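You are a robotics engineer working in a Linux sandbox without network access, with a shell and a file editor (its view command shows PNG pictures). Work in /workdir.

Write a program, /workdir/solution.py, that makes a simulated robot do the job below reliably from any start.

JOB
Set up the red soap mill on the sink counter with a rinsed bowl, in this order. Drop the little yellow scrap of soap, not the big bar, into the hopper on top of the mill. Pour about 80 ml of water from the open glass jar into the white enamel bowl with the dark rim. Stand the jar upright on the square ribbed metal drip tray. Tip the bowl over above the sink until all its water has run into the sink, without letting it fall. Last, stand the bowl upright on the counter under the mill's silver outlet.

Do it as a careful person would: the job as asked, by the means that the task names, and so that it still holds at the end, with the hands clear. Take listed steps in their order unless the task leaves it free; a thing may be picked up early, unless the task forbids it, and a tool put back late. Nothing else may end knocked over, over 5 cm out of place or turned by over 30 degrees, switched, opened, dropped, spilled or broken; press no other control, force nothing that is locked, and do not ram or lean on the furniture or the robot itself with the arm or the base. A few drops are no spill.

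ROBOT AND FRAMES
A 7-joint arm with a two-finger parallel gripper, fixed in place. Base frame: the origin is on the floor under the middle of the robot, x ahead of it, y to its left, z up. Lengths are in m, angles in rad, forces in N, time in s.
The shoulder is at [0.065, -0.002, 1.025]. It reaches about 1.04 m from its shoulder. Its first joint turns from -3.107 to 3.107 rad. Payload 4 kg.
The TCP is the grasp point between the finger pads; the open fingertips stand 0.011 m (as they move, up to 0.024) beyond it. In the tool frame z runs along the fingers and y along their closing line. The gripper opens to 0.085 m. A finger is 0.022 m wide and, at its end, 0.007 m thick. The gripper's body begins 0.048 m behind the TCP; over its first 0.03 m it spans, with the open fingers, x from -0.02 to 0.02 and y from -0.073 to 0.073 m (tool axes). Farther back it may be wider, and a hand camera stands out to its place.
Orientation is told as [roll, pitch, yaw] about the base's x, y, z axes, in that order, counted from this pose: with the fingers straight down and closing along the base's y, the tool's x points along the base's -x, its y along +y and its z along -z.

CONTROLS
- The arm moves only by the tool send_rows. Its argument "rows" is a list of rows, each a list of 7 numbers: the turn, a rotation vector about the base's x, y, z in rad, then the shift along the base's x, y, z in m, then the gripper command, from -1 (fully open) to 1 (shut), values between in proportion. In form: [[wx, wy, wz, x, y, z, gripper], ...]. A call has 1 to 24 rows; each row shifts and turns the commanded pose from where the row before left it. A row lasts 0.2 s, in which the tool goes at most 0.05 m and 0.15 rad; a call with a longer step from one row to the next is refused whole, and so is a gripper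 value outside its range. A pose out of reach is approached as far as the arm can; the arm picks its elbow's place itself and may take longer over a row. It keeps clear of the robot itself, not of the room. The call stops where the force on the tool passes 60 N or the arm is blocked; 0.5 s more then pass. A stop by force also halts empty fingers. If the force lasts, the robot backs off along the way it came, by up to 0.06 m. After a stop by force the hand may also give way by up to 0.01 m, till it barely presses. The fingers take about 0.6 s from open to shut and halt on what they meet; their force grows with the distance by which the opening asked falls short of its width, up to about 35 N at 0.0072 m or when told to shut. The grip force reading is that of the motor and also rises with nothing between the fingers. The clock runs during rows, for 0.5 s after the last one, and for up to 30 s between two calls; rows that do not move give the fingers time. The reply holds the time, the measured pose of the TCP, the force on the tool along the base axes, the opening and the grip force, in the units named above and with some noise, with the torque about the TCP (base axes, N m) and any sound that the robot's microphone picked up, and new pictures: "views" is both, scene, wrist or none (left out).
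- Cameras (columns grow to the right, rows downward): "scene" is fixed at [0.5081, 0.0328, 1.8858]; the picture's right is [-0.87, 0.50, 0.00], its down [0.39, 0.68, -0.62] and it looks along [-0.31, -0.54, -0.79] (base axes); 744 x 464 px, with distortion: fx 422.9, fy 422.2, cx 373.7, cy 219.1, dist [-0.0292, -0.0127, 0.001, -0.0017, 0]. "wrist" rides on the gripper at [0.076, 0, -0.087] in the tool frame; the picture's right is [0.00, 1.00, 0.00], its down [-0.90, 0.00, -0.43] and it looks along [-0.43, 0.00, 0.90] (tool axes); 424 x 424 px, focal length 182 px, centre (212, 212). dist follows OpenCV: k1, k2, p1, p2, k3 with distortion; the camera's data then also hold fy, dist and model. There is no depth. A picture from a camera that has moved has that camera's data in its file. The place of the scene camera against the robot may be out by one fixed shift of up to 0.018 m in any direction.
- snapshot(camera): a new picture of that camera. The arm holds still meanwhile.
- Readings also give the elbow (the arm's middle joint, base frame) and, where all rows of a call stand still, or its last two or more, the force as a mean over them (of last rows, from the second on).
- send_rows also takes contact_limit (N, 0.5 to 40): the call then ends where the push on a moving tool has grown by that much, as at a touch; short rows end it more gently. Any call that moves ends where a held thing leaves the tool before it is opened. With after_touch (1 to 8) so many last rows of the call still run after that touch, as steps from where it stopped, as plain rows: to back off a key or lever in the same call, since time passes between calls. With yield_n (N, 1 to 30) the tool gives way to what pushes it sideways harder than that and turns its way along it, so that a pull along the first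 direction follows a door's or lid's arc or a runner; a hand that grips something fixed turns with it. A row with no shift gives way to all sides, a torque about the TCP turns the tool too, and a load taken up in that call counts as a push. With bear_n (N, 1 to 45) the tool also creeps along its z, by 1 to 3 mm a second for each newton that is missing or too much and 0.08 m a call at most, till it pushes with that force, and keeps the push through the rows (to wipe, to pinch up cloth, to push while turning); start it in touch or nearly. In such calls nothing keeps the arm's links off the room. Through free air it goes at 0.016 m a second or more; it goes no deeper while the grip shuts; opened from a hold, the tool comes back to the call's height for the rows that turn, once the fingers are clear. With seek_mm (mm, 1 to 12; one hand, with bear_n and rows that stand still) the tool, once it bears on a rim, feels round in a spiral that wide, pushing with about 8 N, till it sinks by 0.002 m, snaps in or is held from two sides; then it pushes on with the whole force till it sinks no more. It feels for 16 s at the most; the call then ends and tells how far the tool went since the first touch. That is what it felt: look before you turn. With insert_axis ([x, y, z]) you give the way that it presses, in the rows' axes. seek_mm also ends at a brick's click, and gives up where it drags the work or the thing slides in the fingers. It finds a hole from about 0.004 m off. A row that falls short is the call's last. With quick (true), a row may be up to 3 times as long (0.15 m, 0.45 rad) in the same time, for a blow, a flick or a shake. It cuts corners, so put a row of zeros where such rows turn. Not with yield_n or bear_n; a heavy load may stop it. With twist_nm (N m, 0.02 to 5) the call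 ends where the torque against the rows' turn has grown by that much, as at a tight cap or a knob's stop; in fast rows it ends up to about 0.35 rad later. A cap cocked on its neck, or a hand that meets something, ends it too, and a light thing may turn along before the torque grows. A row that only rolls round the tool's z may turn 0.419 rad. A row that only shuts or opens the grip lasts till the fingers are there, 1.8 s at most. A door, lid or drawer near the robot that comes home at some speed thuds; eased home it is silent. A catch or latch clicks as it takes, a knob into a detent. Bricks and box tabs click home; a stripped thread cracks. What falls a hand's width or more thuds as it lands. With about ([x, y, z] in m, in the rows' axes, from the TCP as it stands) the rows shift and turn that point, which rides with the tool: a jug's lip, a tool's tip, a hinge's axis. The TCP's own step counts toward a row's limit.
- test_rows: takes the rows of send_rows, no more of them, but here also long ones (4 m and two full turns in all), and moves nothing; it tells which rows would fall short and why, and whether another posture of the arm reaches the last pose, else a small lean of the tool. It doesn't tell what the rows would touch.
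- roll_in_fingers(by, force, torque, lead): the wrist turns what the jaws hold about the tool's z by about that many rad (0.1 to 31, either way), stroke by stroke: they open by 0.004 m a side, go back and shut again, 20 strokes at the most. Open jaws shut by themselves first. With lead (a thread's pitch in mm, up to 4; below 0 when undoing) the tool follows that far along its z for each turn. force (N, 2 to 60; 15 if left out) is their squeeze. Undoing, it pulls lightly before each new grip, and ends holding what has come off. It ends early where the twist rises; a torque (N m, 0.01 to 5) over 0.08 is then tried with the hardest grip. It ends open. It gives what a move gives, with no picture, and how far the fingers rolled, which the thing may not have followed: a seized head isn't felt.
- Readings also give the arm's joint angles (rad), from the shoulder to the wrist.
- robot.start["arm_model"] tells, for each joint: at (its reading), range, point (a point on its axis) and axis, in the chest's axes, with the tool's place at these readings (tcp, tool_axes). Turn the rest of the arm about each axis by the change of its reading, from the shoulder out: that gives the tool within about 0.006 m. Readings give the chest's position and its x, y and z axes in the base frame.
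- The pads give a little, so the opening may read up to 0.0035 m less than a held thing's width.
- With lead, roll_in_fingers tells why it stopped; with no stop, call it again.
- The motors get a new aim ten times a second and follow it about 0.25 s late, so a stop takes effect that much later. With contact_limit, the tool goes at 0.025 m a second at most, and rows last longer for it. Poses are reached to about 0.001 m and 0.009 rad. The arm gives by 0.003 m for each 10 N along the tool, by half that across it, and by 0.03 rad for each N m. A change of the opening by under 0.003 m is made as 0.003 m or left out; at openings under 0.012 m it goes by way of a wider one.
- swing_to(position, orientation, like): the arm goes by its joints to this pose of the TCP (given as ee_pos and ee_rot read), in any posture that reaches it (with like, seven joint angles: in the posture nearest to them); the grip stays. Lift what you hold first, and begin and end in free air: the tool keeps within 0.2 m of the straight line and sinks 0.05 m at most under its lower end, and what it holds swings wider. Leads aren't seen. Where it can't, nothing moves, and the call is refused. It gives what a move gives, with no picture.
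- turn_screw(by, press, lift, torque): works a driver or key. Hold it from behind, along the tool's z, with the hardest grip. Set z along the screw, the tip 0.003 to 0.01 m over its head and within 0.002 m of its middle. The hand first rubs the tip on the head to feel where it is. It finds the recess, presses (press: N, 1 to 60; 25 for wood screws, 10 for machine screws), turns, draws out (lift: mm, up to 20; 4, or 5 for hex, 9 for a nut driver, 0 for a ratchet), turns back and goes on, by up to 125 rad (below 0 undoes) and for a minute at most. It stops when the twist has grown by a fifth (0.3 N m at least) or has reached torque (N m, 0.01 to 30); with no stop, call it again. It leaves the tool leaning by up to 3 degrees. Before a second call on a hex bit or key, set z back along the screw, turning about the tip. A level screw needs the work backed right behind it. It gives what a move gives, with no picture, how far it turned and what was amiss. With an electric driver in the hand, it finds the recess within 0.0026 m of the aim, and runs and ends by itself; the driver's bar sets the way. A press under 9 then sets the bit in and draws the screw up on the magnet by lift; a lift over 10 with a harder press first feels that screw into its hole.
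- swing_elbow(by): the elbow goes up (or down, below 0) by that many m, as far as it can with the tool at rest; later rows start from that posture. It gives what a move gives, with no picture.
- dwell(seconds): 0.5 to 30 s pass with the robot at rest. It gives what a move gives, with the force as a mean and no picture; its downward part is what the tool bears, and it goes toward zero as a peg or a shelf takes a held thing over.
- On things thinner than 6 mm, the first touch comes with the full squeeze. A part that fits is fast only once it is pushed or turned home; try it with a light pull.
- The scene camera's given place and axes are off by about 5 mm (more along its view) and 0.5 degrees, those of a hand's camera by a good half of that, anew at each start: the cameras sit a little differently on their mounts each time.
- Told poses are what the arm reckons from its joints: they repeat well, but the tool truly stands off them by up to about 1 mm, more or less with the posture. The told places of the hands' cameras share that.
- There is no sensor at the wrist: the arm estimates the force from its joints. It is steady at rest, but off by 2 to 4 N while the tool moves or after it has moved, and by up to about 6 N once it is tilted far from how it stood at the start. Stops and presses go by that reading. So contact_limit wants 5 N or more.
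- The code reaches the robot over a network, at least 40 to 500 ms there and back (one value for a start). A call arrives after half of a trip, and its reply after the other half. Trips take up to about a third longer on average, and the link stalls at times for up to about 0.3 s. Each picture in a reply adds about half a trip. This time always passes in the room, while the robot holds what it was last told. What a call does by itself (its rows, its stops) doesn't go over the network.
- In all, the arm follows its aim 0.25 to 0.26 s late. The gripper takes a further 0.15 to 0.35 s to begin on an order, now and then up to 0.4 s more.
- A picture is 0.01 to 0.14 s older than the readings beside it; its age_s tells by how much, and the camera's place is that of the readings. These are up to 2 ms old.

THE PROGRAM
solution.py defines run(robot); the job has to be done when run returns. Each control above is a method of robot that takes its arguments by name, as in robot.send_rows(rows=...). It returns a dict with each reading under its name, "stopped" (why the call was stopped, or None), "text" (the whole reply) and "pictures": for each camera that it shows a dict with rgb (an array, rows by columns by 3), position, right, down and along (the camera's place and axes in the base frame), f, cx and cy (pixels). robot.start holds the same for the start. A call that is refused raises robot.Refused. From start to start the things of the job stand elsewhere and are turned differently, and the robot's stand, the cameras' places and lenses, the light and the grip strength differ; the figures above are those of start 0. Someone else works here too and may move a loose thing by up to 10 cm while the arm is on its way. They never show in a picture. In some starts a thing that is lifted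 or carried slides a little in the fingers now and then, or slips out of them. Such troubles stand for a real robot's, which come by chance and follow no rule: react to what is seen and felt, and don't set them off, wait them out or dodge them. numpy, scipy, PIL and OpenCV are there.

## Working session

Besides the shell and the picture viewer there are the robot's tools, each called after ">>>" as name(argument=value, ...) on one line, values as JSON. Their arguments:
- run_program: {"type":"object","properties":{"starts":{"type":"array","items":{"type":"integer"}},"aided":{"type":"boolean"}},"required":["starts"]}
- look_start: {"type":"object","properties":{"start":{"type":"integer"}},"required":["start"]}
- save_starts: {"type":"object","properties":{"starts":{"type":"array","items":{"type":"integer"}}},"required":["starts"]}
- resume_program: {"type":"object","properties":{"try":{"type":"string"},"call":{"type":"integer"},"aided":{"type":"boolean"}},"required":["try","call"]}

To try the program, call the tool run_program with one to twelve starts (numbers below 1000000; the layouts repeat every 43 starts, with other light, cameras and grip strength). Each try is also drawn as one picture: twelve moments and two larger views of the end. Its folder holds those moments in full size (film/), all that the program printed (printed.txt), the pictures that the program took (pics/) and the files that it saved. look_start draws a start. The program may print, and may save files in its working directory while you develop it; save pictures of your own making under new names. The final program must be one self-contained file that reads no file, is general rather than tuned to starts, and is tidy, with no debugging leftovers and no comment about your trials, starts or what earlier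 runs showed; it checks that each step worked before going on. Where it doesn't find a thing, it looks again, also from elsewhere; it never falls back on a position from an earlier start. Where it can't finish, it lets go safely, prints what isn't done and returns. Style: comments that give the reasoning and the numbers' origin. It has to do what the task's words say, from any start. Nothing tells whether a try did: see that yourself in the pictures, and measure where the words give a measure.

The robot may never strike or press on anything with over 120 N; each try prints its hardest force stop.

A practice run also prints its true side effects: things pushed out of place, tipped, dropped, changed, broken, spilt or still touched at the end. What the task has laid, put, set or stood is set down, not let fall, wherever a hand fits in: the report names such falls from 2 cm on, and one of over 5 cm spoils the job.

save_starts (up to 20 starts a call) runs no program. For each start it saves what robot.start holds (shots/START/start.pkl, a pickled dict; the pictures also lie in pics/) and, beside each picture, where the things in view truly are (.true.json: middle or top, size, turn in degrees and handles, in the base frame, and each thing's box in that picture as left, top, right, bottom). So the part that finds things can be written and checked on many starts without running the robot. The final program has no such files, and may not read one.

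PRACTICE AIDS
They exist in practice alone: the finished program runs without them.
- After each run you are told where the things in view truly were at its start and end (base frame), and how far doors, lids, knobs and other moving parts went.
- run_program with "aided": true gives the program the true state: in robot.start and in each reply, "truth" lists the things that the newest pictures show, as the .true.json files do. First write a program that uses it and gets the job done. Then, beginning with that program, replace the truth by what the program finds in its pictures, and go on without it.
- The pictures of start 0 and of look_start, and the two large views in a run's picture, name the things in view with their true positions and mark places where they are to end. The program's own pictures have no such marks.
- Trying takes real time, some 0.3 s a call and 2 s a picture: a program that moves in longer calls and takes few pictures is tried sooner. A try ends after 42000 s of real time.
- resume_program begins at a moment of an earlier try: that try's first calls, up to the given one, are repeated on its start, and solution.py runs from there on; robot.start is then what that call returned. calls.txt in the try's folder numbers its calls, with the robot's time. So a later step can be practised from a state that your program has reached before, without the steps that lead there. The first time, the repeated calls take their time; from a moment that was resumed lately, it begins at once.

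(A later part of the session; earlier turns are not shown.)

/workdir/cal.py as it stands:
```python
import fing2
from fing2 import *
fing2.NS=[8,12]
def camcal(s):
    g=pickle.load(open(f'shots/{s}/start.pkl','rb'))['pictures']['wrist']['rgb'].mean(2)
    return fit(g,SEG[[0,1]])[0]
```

```bash
cd /workdir && cat parts/d_steps.py
```

```text
# ---------------------------------------------------------------------------------- the steps' ways

EVERY_15 = np.radians(np.arange(0, 360, 15))
EVERY_20 = np.radians(np.arange(0, 360, 20))
BOWL_OPENING = 0.04     # 18 mm of play on either side of the wall
HELD_WIDTH = {'jar': 2 * JAR_R, 'bowl': 0.0065}
RELEASE_WIDTH = {'jar': OPEN, 'bowl': 0.03}
LOAD_RADIUS = {'jar': JAR_R, 'bowl': BOWL_R}
# Grips on the jar: the hand's dip in degrees, the height on the jar, the cost. For pouring the hand
# dips so far that the camera sees the water over the label, and no farther, or the palm would meet
# the glass. The other grips serve only to move the jar out of a tight place.
POURING_GRIPS = [(18, 0.09, 0), (18, 0.1, 0), (10, 0.1, 0.1), (26, 0.09, 1), (26, 0.115, 1)]
MOVING_GRIPS = [(18, 0.09, 0), (26, 0.11, 0), (10, 0.07, 0.3), (10, 0.1, 0.3), (45, 0.135, 0.3),
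                (65, 0.143, 0.3), (80, 0.143, 0.3), (90, 0.143, 0.3)]
POUR_TILTS = np.radians([0, 20, 40, 55, 66, 78, 92])
TIP_TILTS = np.radians([0, 30, 60, 90, 120])


def lookouts(arm, places, target, earlier):
    """Poses from which the wrist camera sees target clear of the fingers and of what stands
    about, and from another place than the earlier ones."""
    ways = Ways.one().fork(azimuth=EVERY_20, dip=np.radians([50, 65, 80]), far=[0.34, 0.42],
                           roll=[0, -0.6, 0.6])
    sight = pointing(ways.azimuth, ways.dip)[:, :, 2]
    camera = target - ways.far[:, None] * sight
    R = turn(ways.roll[:, None] * sight) @ pointing(ways.azimuth, ways.dip - CAMERA_DIP + 0.2)
    ways.cost = 0.5 * np.abs(ways.roll) + 1.5 * np.cos(ways.dip)
    for other in earlier:
        ways.cost = ways.cost + 4 * np.exp(-(norm(camera - other) / 0.17) ** 2)
    space = Space(arm, places)
    line = target + np.linspace(0.1, 1, 30)[:, None, None] * (camera - target)
    for solid in space.solids:
        if solid.name not in ('unseen', 'counter'):
            ways.cost = ways.cost + 2 * (solid.distance(line).min(0) < 0.005)
    ways.camera = camera
    return ways.posed(space, camera - R @ CAMERA_AT, R, swivels=(0, -40, 40))


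def gripped(ways, place, axes):
    """Note how a thing with these axes at this place lies in the hand at the ways' grips."""
    ways.hold_p = apply(inverse(ways.grip_R), foot(place) - ways.grip_p)
    ways.hold_R = inverse(ways.grip_R) @ axes
    return ways


def stand_off(p, R):
    """Back from a grip along the fingers. Going up from a high grip soon ends the arm's reach."""
    back = np.where((p[..., 2] > COUNTER_Z + 0.13) & (R[..., 2, 2] < -0.85), 0.06, 0.085)
    return p - back[..., None] * R[..., 2]


def lifted(ways, arm, places, name):
    """Go in from the stand-off, and lift. Just off the counter, a thing that stands against another
    is first drawn away from it, and fingers that lie under the mill are drawn out."""
    ways = ways.posed(Space(arm, places, ways.opening[0]), stand_off(ways.grip_p, ways.grip_R), ways.grip_R)
    ways = ways.straight(Space(arm, places, ways.opening[0], without=name), ways.grip_p, stride=0.012)
    space, balls = Space(arm, places, ways.size[0], load=name), LOAD_BALLS[name]
    shifts = np.vstack([np.zeros(3)] + [circle(r, 0, 24) for r in (0.006, 0.012, 0.018, 0.024)])
    centres = (foot(places[name]) + shifts)[:, None] + balls[:, :3]
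    room = np.min([(solid.distance(centres + z * UP) - balls[:, 3]).min(1) for z in (0.005, LIFT)
                   for solid in space.solids if solid.name not in ('counter', 'tray')], 0)
    away = shifts[np.argmax(np.minimum(room, 0.008) - 0.1 * norm(shifts))]
    ways = ways.straight(Space(arm, places, ways.size[0], without=name), ways.p + away + 0.005 * UP)
    ways.origin = np.arange(len(ways))
    ways = ways.fork(back=[0, 0.06], veer=[0, -0.45, 0.45])
    ways = ways[(ways.back > 0) | (ways.veer == 0)]
    ways.cost = ways.cost + 10 * ways.back
    drawn = apply(yawed(ways.veer), ways.back[:, None] * ways.R[:, :, 2] * [1, 1, 0])
    ways = ways.straight(space, ways.p - drawn, stride=0.012)
    ways = ways.straight(Space(arm, places, ways.size[0], load=name, rest='tray'),
                         ways.p + (LIFT - 0.005) * UP, stride=0.012)
    return picked(ways.best(len(ways), each=ways.origin[:, None]))


def picked(ways):
    """Keep the route so far (stand-off, grip, the way out) apart from what is planned after it."""
    ways.pick_p, ways.pick_R = ways.route_p, ways.route_R
    return ways.begin_route()


def soap_grips(arm, places):
    """Across the scrap's width or, if it lies too close to something for that, its length. The
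    hand leans only about its closing line, so that both pads come down equally far."""
    place = places['soap']
    for quarter, opening, skews in ((0, 0.05, [0]), (0, 0.042, [0, -12, 12]), (1, 0.06, [0, -8, 8]),
                                    (0, 0.058, [-20, 20, -30, 30])):
        ways = Ways.one(opening=opening, size=SOAP_SIZE[1 - quarter]).fork(
            half=[0, np.pi], skew=np.radians(skews), pitch=np.radians([90, 75, 60, 45, 35, 105, 120]))
        ways.cost = 0.8 * np.cos(ways.pitch) ** 2 + 3 * np.abs(ways.skew)
        along = place[2] + ways.half + ways.skew
        ways.grip_R = pointing(along + quarter * np.pi / 2, ways.pitch)
        # The pads' lowest corner ends 1.5 mm over the counter, their lower part beside the middle.
        tip, cos, sin = fingertip(ways.size), np.cos(ways.pitch), np.sin(ways.pitch)
        ways.grip_p = foot(place) - apply(ways.grip_R, vec(-0.008 * cos, 0, tip - 0.005))
        ways.grip_p[:, 2] = COUNTER_Z + 0.0015 + tip * sin + 0.011 * np.abs(cos)
        ways = gripped(ways, place, yawed(along))
        try:
            ways = ways.posed(Space(arm, places, opening), stand_off(ways.grip_p, ways.grip_R), ways.grip_R)
            ways = ways.straight(Space(arm, places, opening, without='soap'), ways.grip_p, stride=0.008)
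            return picked(ways.straight(Space(arm, places, ways.size[0], without='soap'), ways.route_p[:, 0]))
        except Failed:
            continue
    raise Failed('there is no clear grip on the soap')


def soap_drops(ways, arm, places, width):
    """Over the hopper, turned so that the scrap's shadow fits well into the opening."""
    mill = places['mill']
    ways = ways.fork(azimuth=EVERY_15, pitch=np.radians(np.arange(10, 91, 10)))
    R = pointing(mill[2] + ways.azimuth, ways.pitch)
    # The scrap's corners are rounded by about 2 mm.
    corners = grid((-0.018, 0.018), (-0.012, 0.012), (-0.005, 0.005)) @ inverse(R @ ways.hold_R)
    spare = (HOPPER_HALF - np.abs(corners @ yawed(mill[2]))[..., :2].max(1)).min(1)
    middle = apply(R, ways.hold_p + ways.hold_R[:, :, 2] * SOAP_SIZE[2] / 2)
    pad = fingertip(width) * np.sin(ways.pitch) + 0.011 * np.cos(ways.pitch)
    height = np.maximum(pad + 0.008, 0.002 - middle[:, 2] - corners[..., 2].min(1))
    ways.drop_p, ways.drop_R = vec(mill[0] - middle[:, 0], mill[1] - middle[:, 1], HOPPER_Z + height), R
    ways.cost = ways.cost + (np.maximum(0.009 - spare, 0) / 0.003) ** 2
    ways = ways.keep(spare > 0.002)
    space = Space(arm, places, width + 0.02, load='soap', rest='mill')
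    ways = ways.posed(space, ways.drop_p + 0.04 * UP, ways.drop_R)
    return ways.straight(space, ways.drop_p, stride=0.01)


def jar_grips(arm, places, styles=POURING_GRIPS):
    place = places['jar']
    ways = Ways.one(opening=OPEN, size=HELD_WIDTH['jar']).fork(azimuth=EVERY_15, style=range(len(styles)))
    ways.pitch, ways.height, ways.cost = np.array(styles)[ways.style.astype(int)].T
    ways.grip_R = pointing(ways.azimuth, np.radians(ways.pitch))
    ways.grip_p = foot(place) + ways.height[:, None] * UP
    return lifted(gripped(ways, place, yawed(ways.azimuth)), arm, places, 'jar')


def tilted(ways, tilt, lip, lip_r, lip_h):
    """The tool's pose with the load tilted toward ways.toward and its lip's low point at lip."""
    lean = turn(np.reshape(tilt, (-1, 1)) * heading(ways.toward + np.pi / 2))
    return ways.tool_for(lip - apply(lean, lip_r * heading(ways.toward) + lip_h * UP),
                         lean @ yawed(ways.facing))


def pour_pose(ways, bowl, tilt):
    """Upright, the jar hangs beside the bowl. As it tilts its lip comes in and down, to 20 mm short
    of the bowl's middle and about 35 mm over the rim; the stream carries a little forward."""
    short = np.interp(tilt, POUR_TILTS[[0, 2, 3]], [0.085, 0.035, 0.02])
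    height = np.interp(tilt, POUR_TILTS, [0.2, 0.19, 0.162, 0.128, 0.106, 0.095, 0.095])
    lip = foot(bowl) - short * heading(ways.toward) + (height + ways.higher[:, None]) * UP
    return tilted(ways, tilt, lip, JAR_LIP_R, JAR_H)


def pours(ways, arm, places, count):
    """Carry the jar beside the bowl and roll it sideways, so that it lies on a finger."""
    space = Space(arm, places, HELD_WIDTH['jar'], load='jar')
    ways = ways.fork(toward=EVERY_20, side=[1, -1], higher=[0, 0.02])
    ways.facing = ways.toward + ways.side * np.pi / 2
    swing = np.abs(wrap(ways.facing - bearing(ways.load_pose()[1][:, :, 0])))
    ways.cost = ways.cost + 25 * ways.higher + 0.3 * swing
    ways = ways.keep(swing < 2.2)
    for tilt in POUR_TILTS[[0, -1]]:
        ways = ways.reachable(space, *pour_pose(ways, places['bowl'], tilt))
    ways = ways.promising(count, each=np.c_[ways.q, ways.side])
    ways = ways.carried(space, *pour_pose(ways, places['bowl'], 0))
    return there_and_back(ways, space, lambda w, tilt: pour_pose(w, places['bowl'], tilt), POUR_TILTS[1:])


def there_and_back(ways, space, pose_at, tilts):
    """Keep those ways from whose end the load can be tilted; they come back to where they were."""
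    trial = ways[:]
    trial.index = np.arange(len(ways))
    for tilt in tilts:
        trial = trial.straight(space, *pose_at(trial, tilt), stride=0.015)
    ways = ways[trial.index]
    ways.cost = ways.cost + 0.5 * (trial.cost - ways.cost)
    return ways


def set_downs(ways, arm, places, load, count, rest='counter'):
    """Carry the load to over ways.spot, facing ways.facing, lower it, open and draw back."""
    space = Space(arm, places, HELD_WIDTH[load], load=load, rest=rest)
    swing = np.abs(wrap(ways.facing - bearing(ways.load_pose()[1][:, :, 0])))
    ways.cost = ways.cost + 0.2 * swing
    ways = ways.keep(swing < 2.6)
    ways = ways.reachable(space, *ways.tool_for(ways.spot, yawed(ways.facing)))
    ways = ways.promising(count, each=np.c_[ways.q, ways.facing])
    ways = ways.carried(space, *ways.tool_for(ways.spot + (LIFT - 0.005) * UP, yawed(ways.facing)))
    ways = ways.straight(space, ways.p - (LIFT - 0.005) * UP, stride=0.01)
    return ways.straight(Space(arm, places, RELEASE_WIDTH[load], without=load),
                         stand_off(ways.p, ways.R), stride=0.012)


def tray_stands(ways, arm, places, count):
    """As near the tray's middle as the filter's spout above it lets the camera come; 30 mm off
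    the middle the foot is still 10 mm inside the rim."""
    ways = ways.fork(facing=EVERY_15, dx=[0, -0.028, 0.028], dy=[0, -0.028, 0.028])
    ways.spot = to_world(places['tray'], vec(ways.dx, ways.dy, COUNTER_Z + TRAY_FLOOR))
    ways.cost = ways.cost + 20 * np.hypot(ways.dx, ways.dy)
    return set_downs(ways, arm, places, 'jar', count, rest='tray')


def bowl_grips(arm, places):
    """By the wall, one finger inside, the pads along the wall's lean and 27 mm down it: deep
    enough to bear the bowl's lever, and still above the water."""
    place = places['bowl']
    ways = Ways.one(opening=BOWL_OPENING, size=HELD_WIDTH['bowl']).fork(
        at=EVERY_20, camera=[1, -1], pitch=np.radians([90, 70, 110]))
    ways.cost = 5 * np.cos(ways.pitch) ** 2
    wall = yawed(ways.at) @ turn([0, BOWL_FLARE, 0])
    ways.grip_R = wall @ pointing(ways.camera * np.pi / 2, ways.pitch)
    rim = foot(place) + (BOWL_R - 0.001) * heading(ways.at) + BOWL_H * UP
    ways.grip_p = rim - 0.003 * wall[:, :, 2]
    return lifted(gripped(ways, place, yawed(ways.at)), arm, places, 'bowl')


def tip_pose(ways, room, tilt):
    """The bowl turns about the point of its rim that the water leaves by, which sinks a little."""
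    height = COUNTER_Z + np.interp(tilt, TIP_TILTS[[0, 2, 3]], [BOWL_H + LIFT, 0.085, 0.05])
    return tilted(ways, tilt, to_world(room, vec(ways.sink_x, ways.sink_y, height)), BOWL_R, BOWL_H)


def tips(ways, arm, places, count):
    """Carry the bowl over the basin, which spans x = +-0.22 and y = 0.13 to 0.49, and tip it away
    from the fingers so that they stay dry. The lip stays 9 cm or more inside the basin."""
    space = Space(arm, places, HELD_WIDTH['bowl'], load='bowl')
    ways = ways.fork(facing=EVERY_20, sink_x=[0.11, 0.04, -0.1], sink_y=[0.23, 0.28], off=[0, -0.7, 0.7])
    ways.toward = ways.facing + np.pi + ways.off
    swing = np.abs(wrap(ways.facing - bearing(ways.load_pose()[1][:, :, 0])))
    # The water runs on ahead of the lip, and the bowl behind it shall be over the basin too.
    for ahead in (0.06, -BOWL_R):
        x, y, _ = (vec(ways.sink_x, ways.sink_y, 0) + ahead * heading(ways.toward - places['room'][2])).T
        ways.cost = ways.cost + 30 * np.maximum(np.maximum(np.abs(x) - 0.15, 0.2 - y), 0)
    ways.cost = ways.cost + 0.2 * swing + 0.8 * np.abs(ways.off)
    ways = ways.keep(swing < 2.6).best(40 * count)
    for tilt in TIP_TILTS[[0, -1]]:
        ways = ways.reachable(space, *tip_pose(ways, places['room'], tilt))
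    ways = ways.promising(count, each=np.c_[ways.q, ways.facing])
    ways = ways.carried(space, *tip_pose(ways, places['room'], 0))
    return there_and_back(ways, space, lambda w, tilt: tip_pose(w, places['room'], tilt), TIP_TILTS[1:])


def outlet_spot(places):
    return to_world(places['mill'], [OUTLET_X, 0, COUNTER_Z])


def outlet_stands(ways, arm, places, count):
    ways = ways.fork(facing=EVERY_15)
    ways.spot = np.tile(outlet_spot(places), (len(ways), 1))
    return set_downs(ways, arm, places, 'bowl', count)


def varied(ways, count):
    """The best of the ways, as unlike in their grips as they can be."""
    ways.outlook = np.zeros(len(ways))
    return ways.promising(count, each=np.c_[ways.grip_R[:, :, 2], ways.flip])


def jar_ways(arm, places):
    """Grips on the jar from which the pour and the tray can both be reached."""
    ways = pours(varied(jar_grips(arm, places), 60), arm, places, 300)
    return tray_stands(varied(ways, 30), arm, places, 200)


def bowl_ways(arm, places):
    """Grips on the bowl from which the sink and the mill can both be reached."""
    ways = tips(varied(bowl_grips(arm, places), 50), arm, places, 300)
    return outlet_stands(varied(ways, 40), arm, places, 200)


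def spot_stands(ways, arm, places, name, spot):
    ways = ways.fork(facing=EVERY_15)
    ways.spot = np.tile(foot(spot), (len(ways), 1))
    return set_downs(ways, arm, places, name, 150)


def free_spots(arm, places, name, count, near):
    """Spots on the counter beside the sink with much room round them, 8 cm or more apart."""
    spots = to_world(places['room'], grid(np.arange(0.34, 0.86, 0.02), np.arange(0.08, 0.3, 0.02),
                                          [COUNTER_Z + 0.01]))
    solids = [solid for other, place in places.items() if other not in ('room', name)
              for solid in thing_solids(other, place)]
    room = np.min([solid.distance(spots + z * UP) for solid in solids for z in (0, 0.13)], 0)
    merit = np.minimum(room, 0.16) - 0.05 * norm(spots - near)
    merit[room < LOAD_RADIUS[name] + 0.02] = -np.inf
    for _ in range(count):
        if np.isfinite(merit.max()):
            spot = spots[np.argmax(merit)]
            merit[norm(spots - spot) < 0.08] = -np.inf
            yield vec(spot[0], spot[1], 0)


def clearing(arm, places, wanted, names):
    """Which of these things to move, to which spot and by which grips, so that the wanted step
    finds a way."""
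    for name in names:
        for spot in free_spots(arm, places, name, 5, foot(places[name])):
            def ways(arm, places):
                grips = jar_grips(arm, places, MOVING_GRIPS) if name == 'jar' else bowl_grips(arm, places)
                return spot_stands(varied(grips, 30), arm, places, name, spot)
            try:
                ways(arm, places)
                wanted(arm, {**places, name: spot})
                return name, spot, ways
            except Failed:
                continue
    raise Failed('things stand too close for the hand, and there is no way to make room')
```

```bash
cd /workdir && cat dev_aided.py dev_log.py mock.py build.py tsee.py treplay.py tshow.py
```

```text
# ---- development only: the true state stands in for the eyes
class Eyes:
    def __init__(s,robot,motion): s.robot,s.motion,s.places=robot,motion,{}; s.t={}
    def shoot(s,cams):
        t={}
        for c in cams: t.update({x['name']:x for x in s.robot.snapshot(camera=c)['truth']})
        return t
    def room(s,t):
        if 'soap mill hopper' in t:
            h=t['soap mill hopper']; m=vec(*h['top'][:2],np.radians(h['yaw']))
        elif 'sink bowl' in t and 'room' not in s.places:
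            h=t['sink bowl']; m=to_world(vec(*h['centre'][:2],np.radians(h['yaw'])),[0.72,-0.166,0])+[0,0,np.radians(h['yaw'])]
        else: return
        s.places['room']=to_world(m,[-0.72,-0.15,0])+[0,0,m[2]]; return m
    def find_room(s): s.room({x['name']:x for x in s.robot.start['truth']})
    def look(s,cams,names,held,hp,hR):
        t=s.shoot(cams)
        if 'soap mill hopper' in t:
            m=s.places['mill']=s.room(t); s.places['pusher']=to_world(m,[-0.03,0.14,0])+[0,0,m[2]]
        for k,n in (('soap','soap end'),('jar','glass jar'),('bowl','enamel bowl'),('tray','drip tray')):
            if k in names and n in t:
                p=t[n].get('centre',t[n].get('top')); new=vec(p[0],p[1],np.radians(t[n]['yaw'])*(k in('soap','tray')))
                if k in s.places and norm(new[:2]-s.places[k][:2])>0.003: print('  moved',k,new-s.places[k],'call',s.robot.n,'tcp to old %.3f new %.3f'%(norm(s.motion.p-foot(s.places[k])),norm(s.motion.p-foot(new))))
                if t[n].get('tilt',0)>3: print('  tilted',t[n])
                s.places[k]=new
    def in_hand(s,name,hp,hR):
        t=s.shoot(('wrist',)).get({'soap':'soap end','jar':'glass jar','bowl':'enamel bowl'}[name])
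        if t is None: return None
        h={'soap':0.006,'jar':0.0865,'bowl':0.0305}[name]
        e=s.motion.R.T@(np.array(t['centre'])-s.motion.p)-(hp+hR[:,2]*h)
        if norm(e)>0.004 or abs(t['tilt']-np.degrees(np.arccos(min(1,(s.motion.R@hR)[2,2]))))>4: print('  hold',name,'call',s.robot.n,'err',(e*1000).round(1),'tilt',t['tilt'],'model %.1f'%np.degrees(np.arccos(min(1,(s.motion.R@hR)[2,2]))),'w',s.motion.width)
        return None if norm(e)>0.02 else (hp+e*(norm(e)>0.002),hR)
    def still_there(s,name): s.shoot(('wrist',)); return True
    def soap_in_hopper(s):
        t=s.shoot(('wrist',)).get('soap end'); print('  soap',t and (to_local(s.places['mill'],t['centre']),t['tilt'])); return True
def _pour_out(self,way):
    rng=np.random.default_rng(int(abs(self.places['bowl'][0])*1e4))
    degs=np.cumsum([rng.uniform(79,85),rng.uniform(2,4),0,rng.uniform(1,3)]).clip(0,91)
    print('  tilts',degs,'grip',np.degrees(np.arcsin(-self.motion.R[2,2])).round(),self.hold_p)
    for k,deg in enumerate(degs):
        tilts=np.r_[POUR_TILTS[POUR_TILTS<np.radians(deg-1)],np.radians(deg)]
        pose=lambda t:pour_pose(way,self.places['bowl'],t)
        if k==0:
            ps,Rs=(np.concatenate(a) for a in zip(*map(pose,tilts[:5]))); self.motion.go(ps,Rs); self.look(); self.motion.go(ps[::-1],Rs[::-1])
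        self.tilt(pose,tilts,4,0.35)
Job.pour_out=_pour_out
# ---- development only: logging of calls and pictures
import pickle as _pk, time as _time, sys as _sys, traceback as _tb
np.set_printoptions(precision=4, suppress=True, linewidth=170)
class _Tap:
    def __init__(s, robot):
        s.r=robot; s.start=robot.start; s.Refused=robot.Refused; s.last=robot.start; s.n=0; s.k=0; s.job=None; s.log=[]
        _pk.dump(dict(robot.start), open('start.pkl','wb'))
    def __getattr__(s, name):
        f=getattr(s.r,name)
        def call(**kw):
            s.n+=1; who='>'.join(x.name for x in _tb.extract_stack()[:-1] if x.filename.endswith('solution.py') and x.name not in('run','_run'))
            try: r=f(**kw)
            except s.r.Refused as e: print('  REFUSED',s.n,name,who,e); raise
            if 'ee_pos' in r:
                s.last=r; s.log.append((s.n,name,who,kw,{k:v for k,v in r.items() if k!='pictures'}))
                if r.get('stopped'): print('  STOP',s.n,who,r['stopped'],r['force'])
                if 'sound' in r.get('text','').lower() or 'heard' in r.get('text','').lower(): print('  TEXT',s.n,who,[l for l in r['text'].split('\n') if 'sound' in l.lower() or 'heard' in l.lower()])
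            for cam,p in r.get('pictures',{}).items():
                j=s.job; d=dict(p); d.update(cam=cam,who=who,call=s.n,truth=r.get('truth'),reading={k:s.last.get(k) for k in('ee_pos','ee_rot','width','joint angles','t')},
                    places=dict(j.places),held=j.held,hold=(j.hold_p,j.hold_R))
                _pk.dump(d,open('v%03d.pkl'%s.k,'wb')); s.k+=1
            return r
        return call
_run=run; _init=Job.__init__
def _job_init(self,robot):
    robot.job=self; self.places={}; self.held=self.hold_p=self.hold_R=None; _init(self,robot)
Job.__init__=_job_init
def run(robot):
    tap=_Tap(robot); t=_time.process_time()
    try: _run(tap)
    finally:
        _pk.dump(tap.log,open('log.pkl','wb')); print('calls',tap.n,'pictures',tap.k,'t',tap.last['t'],'cpu %.0f'%(_time.process_time()-t))
"""Kinematic stand-in for the robot: tests the job's logic and planning offline, with perfect eyes."""
import sys,time,pickle,io,contextlib,traceback,numpy as np
import src as S
from tplan import places_of
from scipy.spatial.transform import Rotation as Rot
class Mock:
    class Refused(Exception): pass
    def __init__(s,n,P):
        s.start=pickle.load(open(f'shots/{n}/start.pkl','rb')); s.arm=S.Arm(s.start); s.q=np.array(s.start['joint angles']); s.P=P; s.w=0.085; s.held=None; s.calls=0; s.travel=0; s.minroom=1
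    def reply(s):
        p,R,_,_=s.arm.forward(s.q[None]); s.p,s.R=p[0],R[0]; s.calls+=1
        return {'joint angles':s.q.copy(),'ee_pos':s.p,'ee_rot':Rot.from_matrix(s.R@S.TOOL_DOWN).as_euler('xyz'),'width':s.w,'stopped':None,'mean force':[0,0,0]}
    def swing_to(s,position,orientation,like): s.travel+=np.abs(s.q-like).max(); s.q=np.array(like); return s.reply()
    def dwell(s,seconds): return s.reply()
    def send_rows(s,rows,**kw):
        s.reply(); p,R=s.p,s.R
        for r in rows:
            assert np.linalg.norm(r[:3])<=0.15 and np.linalg.norm(r[3:6])<=0.05
            for k in range(3):
                p=p+np.array(r[3:6])/3; R=S.turn(np.array(r[:3])/3)@R; s.q=s.arm.track(s.q[None],p[None],R[None])[0]
            if s.arm.limit_room(s.q[None])[0]<0.02: print('LIMIT',s.q)
        s.reply(); w=(1-rows[-1][6])*0.085/2
        if s.held and w>s.size:
            if s.held!='soap' or (s.p+s.R@s.hp)[2]<1: s.P[s.held]=(s.p+s.R@s.hp)*[1,1,0]
            s.held=None
        elif not s.held and w<s.w-0.003:
            for n,sizes,h,rr in (('soap',(0.04,0.026),0.02,0.025),('jar',(0.064,),0.11,0.05),('bowl',(0.003,),0.06,0.07)):
                for size in sizes:
                    if n in s.P and w<size<s.w and (n!='soap' or abs(w+0.01-size)<0.002) and np.linalg.norm(S.foot(s.P[n])+h*S.UP-s.p)<rr:
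                        s.held,s.size=n,size; s.hp=s.R.T@(S.foot(s.P.pop(n))-s.p)
        s.w=s.size if s.held else w
        return s.reply()
class Eyes:
    def __init__(s,robot,motion): s.robot,s.places=robot,{}
    def find_room(s): s.places['room']=s.robot.P['room']
    def look(s,cams,names,*a): s.places.update({n:s.robot.P[n].copy() for n in names if n in s.robot.P})
    def in_hand(s,name,hp,hR): return (hp,hR) if s.robot.held==name else None
    def still_there(s,name): return True
    def soap_in_hopper(s): return True
S.Eyes=Eyes
S.Job.pour_out=lambda self,way:self.tilt(lambda t:S.pour_pose(way,self.places['bowl'],t),S.POUR_TILTS,1,0.4)
def shaken(P,rng):
    """move one loose thing by up to 10 cm to a free place"""
    n=rng.choice(['soap','jar','bowl']); r={'soap':0.024,'jar':0.033,'bowl':0.062}[n]
    for _ in range(200):
        p=P[n]+S.heading(rng.uniform(0,7))*rng.uniform(0.04,0.1); l=S.to_local(P['room'],S.foot(p))
        pts=S.foot(p)+np.arange(0.005,{'soap':0.012,'jar':0.17,'bowl':0.06}[n],0.01)[:,None]*S.UP
        if l[1]>r and l[0]>0.27+r and all(so.distance(pts).min()>r+0.005 for k,v in P.items() if k not in(n,'room') for so in S.thing_solids(k,v)):
            P[n]=p; return n
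def one(n,seed=None):
    P=places_of(n); P.setdefault('soap',S.to_world(P['mill'],[-0.2,-0.1,0])); tag=''
    if seed is not None: tag=shaken(P,np.random.default_rng(seed*100+n))
    m=Mock(n,P); t=time.process_time(); o=io.StringIO()
    with contextlib.redirect_stdout(o):
        try: S.run(m)
        except Exception: print(traceback.format_exc()[-700:])
    return '%2d %s calls %d swing %.0f cpu %.0f | '%(n,tag,m.calls,m.travel,time.process_time()-t)+o.getvalue().strip().replace('\n',' / ')[:900]
def _one(a): return one(*a)
if __name__=='__main__':
    from multiprocessing import Pool
    with Pool(2) as p:
        for o in p.imap(_one,[(n,int(sys.argv[2]) if len(sys.argv)>2 else None) for n in eval(sys.argv[1])]): print(o,flush=True)
import glob,sys
src=''.join(open(f).read() for f in sorted(glob.glob('/workdir/parts/*.py'))).rstrip()+'\n'
open('/workdir/src.py','w').write(src)
tail=''.join(open('/workdir/'+f).read() for f in sys.argv[1:])
open('/workdir/solution.py','w').write(src+('\n\n'+tail if tail else ''))
"""offline data for the perception"""
import glob,pickle,re,os,time,numpy as np,cv2
import src as S
from lib import Rof
from mont import mont
np.set_printoptions(precision=4,suppress=True,linewidth=170)
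NAMES={'soap':'soap end','jar':'glass jar','bowl':'enamel bowl','tray':'drip tray'}
def tool(r): return np.array(r['ee_pos']),Rof(r)
def true_places(truth,base):
    P={k:v for k,v in base.items() if k in('room','mill','pusher','tray')}; t={x['name']:x for x in truth or []}
    for k,n in NAMES.items():
        if n in t:
            p=t[n].get('centre',t[n].get('top')); P[k]=S.vec(p[0],p[1],np.radians(t[n]['yaw'])*(k in('soap','tray')))
    return P,t
def oldcal(st):
    from cal import fit,SEG
    return fit(st['pictures']['wrist']['rgb'].mean(2),SEG[[0,1]])[0]
class Run:
    def __init__(s,d):
        from tplan import places_of
        s.d=d; s.st=pickle.load(open(d+'/start.pkl','rb')); s.arm=S.Arm(s.st); s.n=int(re.findall(r'start(\d+)',d)[0]); s.base=places_of(s.n%43)
        s.V=[pickle.load(open(f,'rb')) for f in sorted(glob.glob(d+'/v*.pkl'))]; s.mount=S.mount_from([(S.View(v,[]),S.SHAPES['pads'],*tool(r)) for v,r in [(s.st['pictures']['wrist'],s.st)]+[(v,v['reading']) for v in s.V[:4] if v['cam']=='wrist']],(0.0025,0.003),(6,3,1.5)); s.smount=None
    def scene_mount(s):
        if s.smount is None:
            P,t=true_places(s.V[0]['truth']+s.V[1]['truth']+s.V[2]['truth'],s.base); s.smount=np.zeros(6); w=s.view(3)
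            s.smount=S.mount_from([(w,S.SHAPES[n],*S.standing(np.r_[P[n],0])) for n in P],(0.012,0.008),(8,4,2,1.5))
        return s.smount
    def view(s,i,load=True):
        v=s.V[i]; r=v['reading']
        B=s.arm.balls(np.array(r['joint angles']),r['width'])
        if load and v['held']:
            p,R=tool(r); L=S.LOAD_BALLS[v['held']]; B=np.vstack([B,np.c_[p+(v['hold'][0]+L[:,:3]@v['hold'][1].T)@R.T,L[:,3]]])
        return S.View(v,B,s.mount if v['cam']=='wrist' else s.scene_mount())
def dirs(pat): return [d for p in pat.split(',') for d in sorted(glob.glob('runs/'+p+('' if 'start' in p else '*'))) if os.path.exists(d+'/start.pkl')]
def runs(pat): return [Run(d) for d in dirs(pat)]
def draw(view,rgb,match,p,R,k=2):
    im=cv2.resize(np.ascontiguousarray(rgb[...,::-1]),None,fx=k,fy=k,interpolation=cv2.INTER_CUBIC); e=match.edges(p[None],R[None])[0]; i=0
    for part,pr in match.parts:
        for j in range(pr.shape[2]):
            for sd in range(pr.shape[1]):
                uv=(view.project(p+(pr[0,sd,j]+pr[1,sd,j])/2@R.T)+0.5)*k
                if np.abs(uv).max()<3000: cv2.circle(im,tuple(np.int32(uv)),1,(0,255,0) if e[i]>0.4 else (255,0,255),-1)
            i+=1
    return im
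from tsee import *
import sys
from multiprocessing import Pool
class Rb:
    def snapshot(s,camera): return {'pictures':{camera:s.pics[camera]}}
def one(d):
    R=Run(d); r=Rb(); r.start=R.st; m=S.Motion(r); e=S.Eyes(r,m); e.calibrate_wrist(R.st['pictures']['wrist']); e.find_room(R.st['pictures'])
    wanted=list(S.THINGS); P=dict(R.base); out=[]; errs={}; hs={}; held=None; t0=time.process_time()
    for i,v in enumerate(R.V):
        if v['cam']!='wrist': continue
        m.note(v['reading']); r.pics={'wrist':v}; tr=list(v['truth'])
        if i+1<len(R.V) and R.V[i+1]['cam']=='scene': r.pics['scene']=R.V[i+1]; tr+=R.V[i+1]['truth']
        Q,t=true_places(tr,{}); P.update(Q)
        if v['held']: e.places.pop(v['held'],None)
        elif held in('jar','bowl'): e.note(held,v['places'][held],0.003)
        elif held and 'hopper' in v['who']: wanted.remove('soap')
        held=v['held']
        if 'check_hold' in v['who']:
            h=e.in_hand(e.view('wrist'),held,*v['hold']); x=t.get(NAMES[held])
            if h is None: out.append('%d %s NOT IN HAND %.2f'%(i,held,e.last))
            elif x:
                c=m.p+m.R@(h[0]+h[1][:,2]*{'soap':0.006,'jar':0.0865,'bowl':0.0305}[held]); tl=np.degrees(np.arccos(min(1,(m.R@h[1])[2,2])))
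                hs.setdefault(held,[]).append((e.last,S.norm(c-x['centre'])*1000,abs(tl-x['tilt'])))
        elif 'look>' in v['who'] or 'still' in v['who']:
            B=np.zeros((0,4)); before=dict(e.places)
            if held: L=S.LOAD_BALLS[held]; B=np.c_[m.p+(v['hold'][0]+L[:,:3]@v['hold'][1].T)@m.R.T,L[:,3]]
            e.look(list(r.pics),[n for n in wanted if n!=held],B)
            for n in wanted+['mill']:
                if n==held: continue
                if n not in e.places:
                    if i>0: out.append('%d %s missing'%(i,n))
                    continue
                d_=S.norm(e.places[n][:2]-P[n][:2])*1000
                if i>0: errs.setdefault(n,[]).append(d_)
                if n in before and i>2 and S.norm(before[n][:2]-e.places[n][:2])>0.005: out.append('%d %s moved %.0f err %.0f'%(i,n,1000*S.norm(before[n][:2]-e.places[n][:2]),d_))
                if n=='soap' and 'pick>look' in v['who']: errs.setdefault('syaw',[]).append(abs(np.degrees(S.wrap(2*(e.places[n][2]-P[n][2]))/2)))
    return '%s %.0fs '%(d[5:],time.process_time()-t0)+' '.join('%s %.1f'%(k,max(x)) for k,x in errs.items())+' | '+' '.join('%s s%.2f %.1fmm %.1fd'%(k,np.min(x,0)[0],*np.max(x,0)[1:]) for k,x in hs.items())+' | '+'; '.join(out)
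if __name__=='__main__':
    with Pool(2) as p:
        for o in p.imap(one,dirs(sys.argv[1])): print(o,flush=True)
from tsee import *
import sys
ims=[];L=[]; C={}
for run,i,n in eval(sys.argv[1]):
    d=(dirs('01?_start%s'%run) if isinstance(run,int) else dirs(run))[-1]; R=C.setdefault(d,None) or Run(d); C[d]=R; P={}
    for j in list(range(3,-1,-1))+list(range(i+1)): P.update(true_places(R.V[j]['truth'],R.base)[0] if R.V[j]['truth'] else R.V[j]['places'])
    w=R.view(i); p,A=S.standing(np.r_[P[n],0]); m=S.Match(w,S.SHAPES[n],p,A,2); v=R.V[i]; rgb=v['rgb']
    if 'dist' in v:
        K=np.array([[w.f[0],0,w.centre[0]],[0,w.f[1],w.centre[1]],[0,0,1]]); rgb=cv2.undistort(rgb,K,np.array(v['dist']))
    rgb=np.where(w.robot[...,None]>0,rgb*0.7+[50,0,0],rgb).astype(np.uint8)
    im=draw(w,rgb,m,p,A,3); c=w.project(p+S.LOOKS[n][0]*S.UP)*3; h=min(max(0.11/w.pixel(p+S.LOOKS[n][0]*S.UP),50),212)*3; c=np.clip(c,h,np.array(im.shape[1::-1])-h)
    ims.append(cv2.warpAffine(im,np.array([[200/h,0,200-c[0]*200/h],[0,200/h,200-c[1]*200/h]]),(400,400),flags=cv2.INTER_AREA)); L.append('%s/%d %s'%(run,i,n))
mont(ims,'v/a.png',5,1,L)
```

View /workdir/v/a.png

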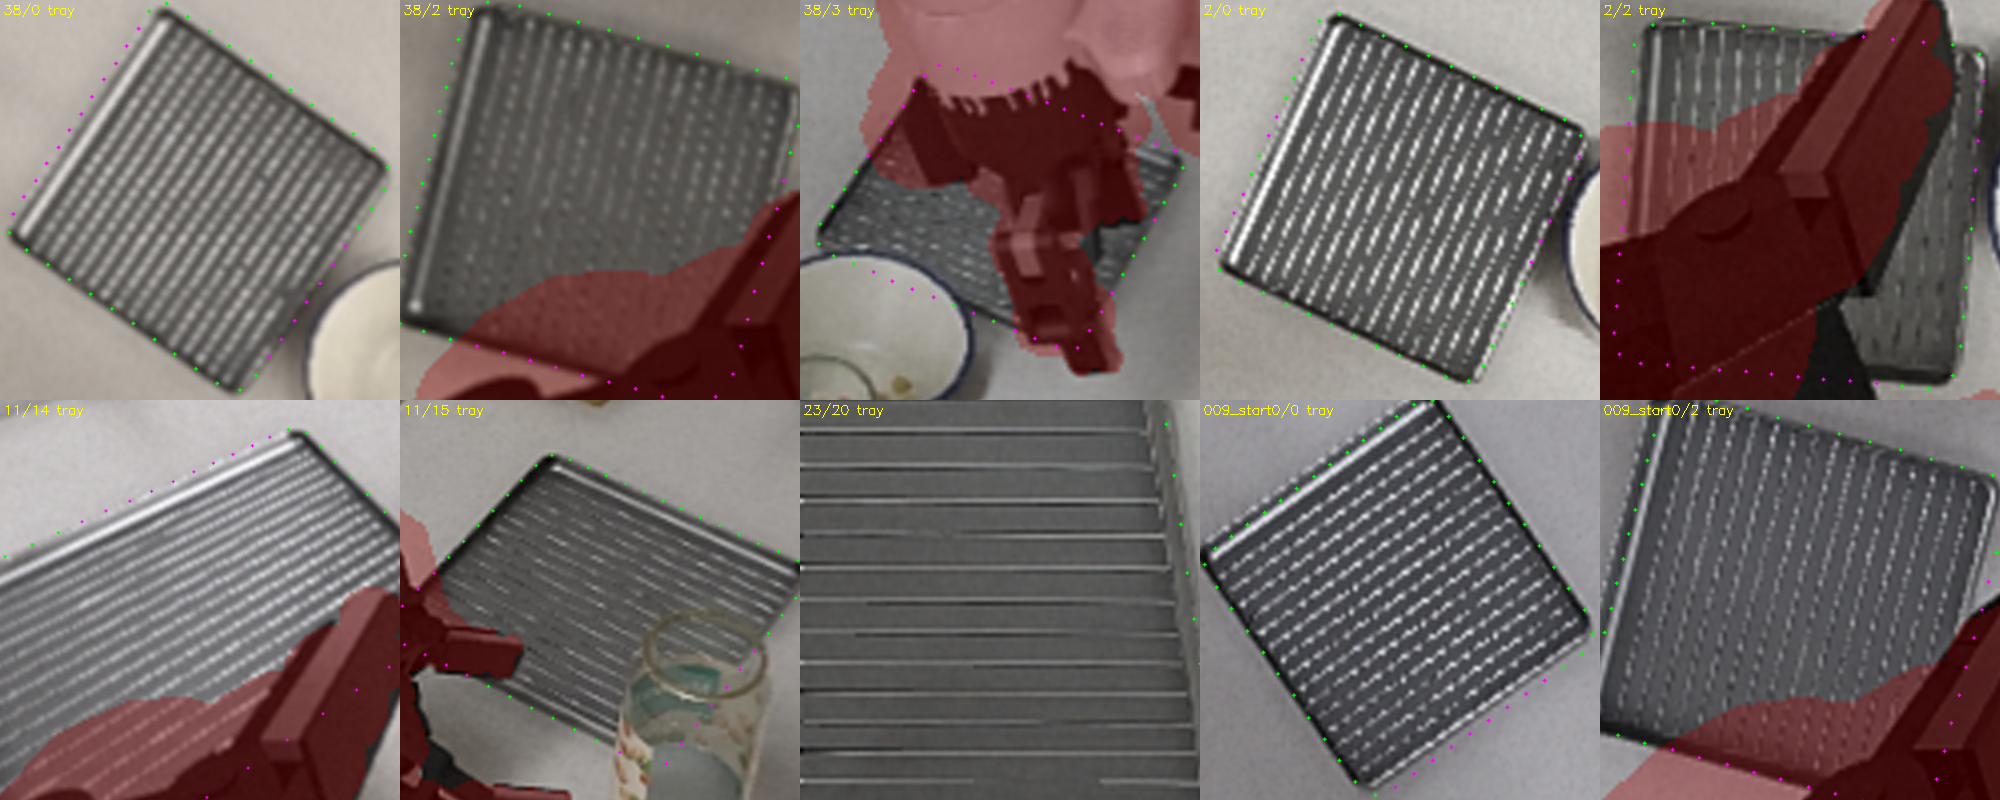

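```bash
cd /workdir; cat wat.py | head -60; cat runs/011_start7/printed.txt; cat ed.py mont.py pv.py
```

```text
from pv import *
from lib import proj,Rof
from cal import *
import src as S
def calview(v,x): return adj(v,x) if v['cam']=='wrist' else v
def runcal(run):
    st=pickle.load(open(sorted(glob.glob(f'runs/{run}*'),key=len)[0]+'/start.pkl','rb'))
    return fit(st['pictures']['wrist']['rgb'].mean(2),SEG[[0,1]])[0]
def jarpose(v):
    p=np.array(v['reading']['ee_pos']); R=Rof(v['reading']); return p+R@v['hold'][0],R@v['hold'][1]
def zoom(v,box,k,curves=()):
    u0,v0,u1,v1=box; im=cv2.resize(np.ascontiguousarray(v['rgb'][v0:v1,u0:u1,::-1]),None,fx=k,fy=k,interpolation=cv2.INTER_CUBIC)
    im=np.uint8(np.clip(255*(im/255.)**0.7*1.15,0,255))
    for P,col,lab in curves:
        uv=(proj(v,P)-[u0,v0])*k
        for q in uv: cv2.circle(im,tuple(np.int32(q)),1,col,-1)
        cv2.putText(im,lab,tuple(np.int32(uv[0])+[3,3]),0,0.4,col)
    return im
if __name__=='__main__':
    V=views('009'); x=runcal('009'); print(x); ims=[]
    for i in (16,30):
        v=calview(V[i],x); p,R=jarpose(v)
        ims.append(zoom(v,(120,90,304,360),3.4))
    cs=[(p+S.circle(0.0295,h,16)@R.T,(0,255,0),'%d'%(h*1000)) for h in (0.003,0.02,0.04,0.06,0.08)]+[(p+S.circle(0.0275,0.162,30)@R.T,(0,0,255),'ring'),(p+S.circle(0.026,0.173,30)@R.T,(255,0,0),'lip')]
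    ims.append(zoom(v,(120,90,304,360),3.4,cs))
    mont(ims,'v/a.png',3,1,[16,30,30])
  soap (array([0.0042, 0.0028, 1.091 ]), 11)
  tilts [79.2446 81.8584 81.8584 82.8606] grip 26.0 [-0.1034 -0.      0.0504]
All steps are done.
calls 130 pictures 49 t 274.4 cpu 27
def edit(f,*pairs):
    s=open(f).read()
    for a,b in pairs:
        assert s.count(a)==1,(f,a,s.count(a)); s=s.replace(a,b)
    open(f,'w').write(s)
def between(f,a,b,new):
    s=open(f).read(); assert s.count(a)==1,(f,a,s.count(a)); i=s.index(a); j=s.index(b,i+1) if b else len(s); open(f,'w').write(s[:i]+new+s[j:])
import sys,cv2,numpy as np
def mont(files,out,cols=2,scale=1.0,labels=None):
    ims=[]
    for i,f in enumerate(files):
        im=cv2.imread(f) if isinstance(f,str) else f.copy()
        if scale!=1: im=cv2.resize(im,None,fx=scale,fy=scale,interpolation=cv2.INTER_AREA if scale<1 else cv2.INTER_CUBIC)
        l=labels[i] if labels else (f if isinstance(f,str) else '')
        cv2.putText(im,str(l)[-40:],(3,14),cv2.FONT_HERSHEY_SIMPLEX,0.45,(0,255,255),1)
        ims.append(im)
    h=max(i.shape[0] for i in ims); w=max(i.shape[1] for i in ims)
    rows=(len(ims)+cols-1)//cols
    M=np.zeros((rows*h,cols*w,3),np.uint8)
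    for k,im in enumerate(ims):
        M[k//cols*h:k//cols*h+im.shape[0],k%cols*w:k%cols*w+im.shape[1]]=im
    cv2.imwrite(out,M)
if __name__=='__main__':
    mont(sys.argv[4:],sys.argv[1],int(sys.argv[2]),float(sys.argv[3]))
"""list / montage of logged views: pv.py run [idx list] [cols] [scale]"""
import sys,glob,pickle,numpy as np
from mont import mont
def views(run): return [pickle.load(open(f,'rb')) for f in sorted(glob.glob(sorted(glob.glob(f'runs/{run}*'),key=len)[0]+'/v*.pkl'))]
if __name__=='__main__':
    V=views(sys.argv[1])
    if len(sys.argv)==2:
        for i,v in enumerate(V): print(i,v['cam'],v['call'],v['who'],v['held'])
    else:
        I=eval(sys.argv[2]); mont([np.ascontiguousarray(V[i]['rgb'][...,::-1]) for i in I],'v/a.png',int(sys.argv[3]),float(sys.argv[4]),['%d %s'%(i,V[i]['who'][:24]) for i in I])
```

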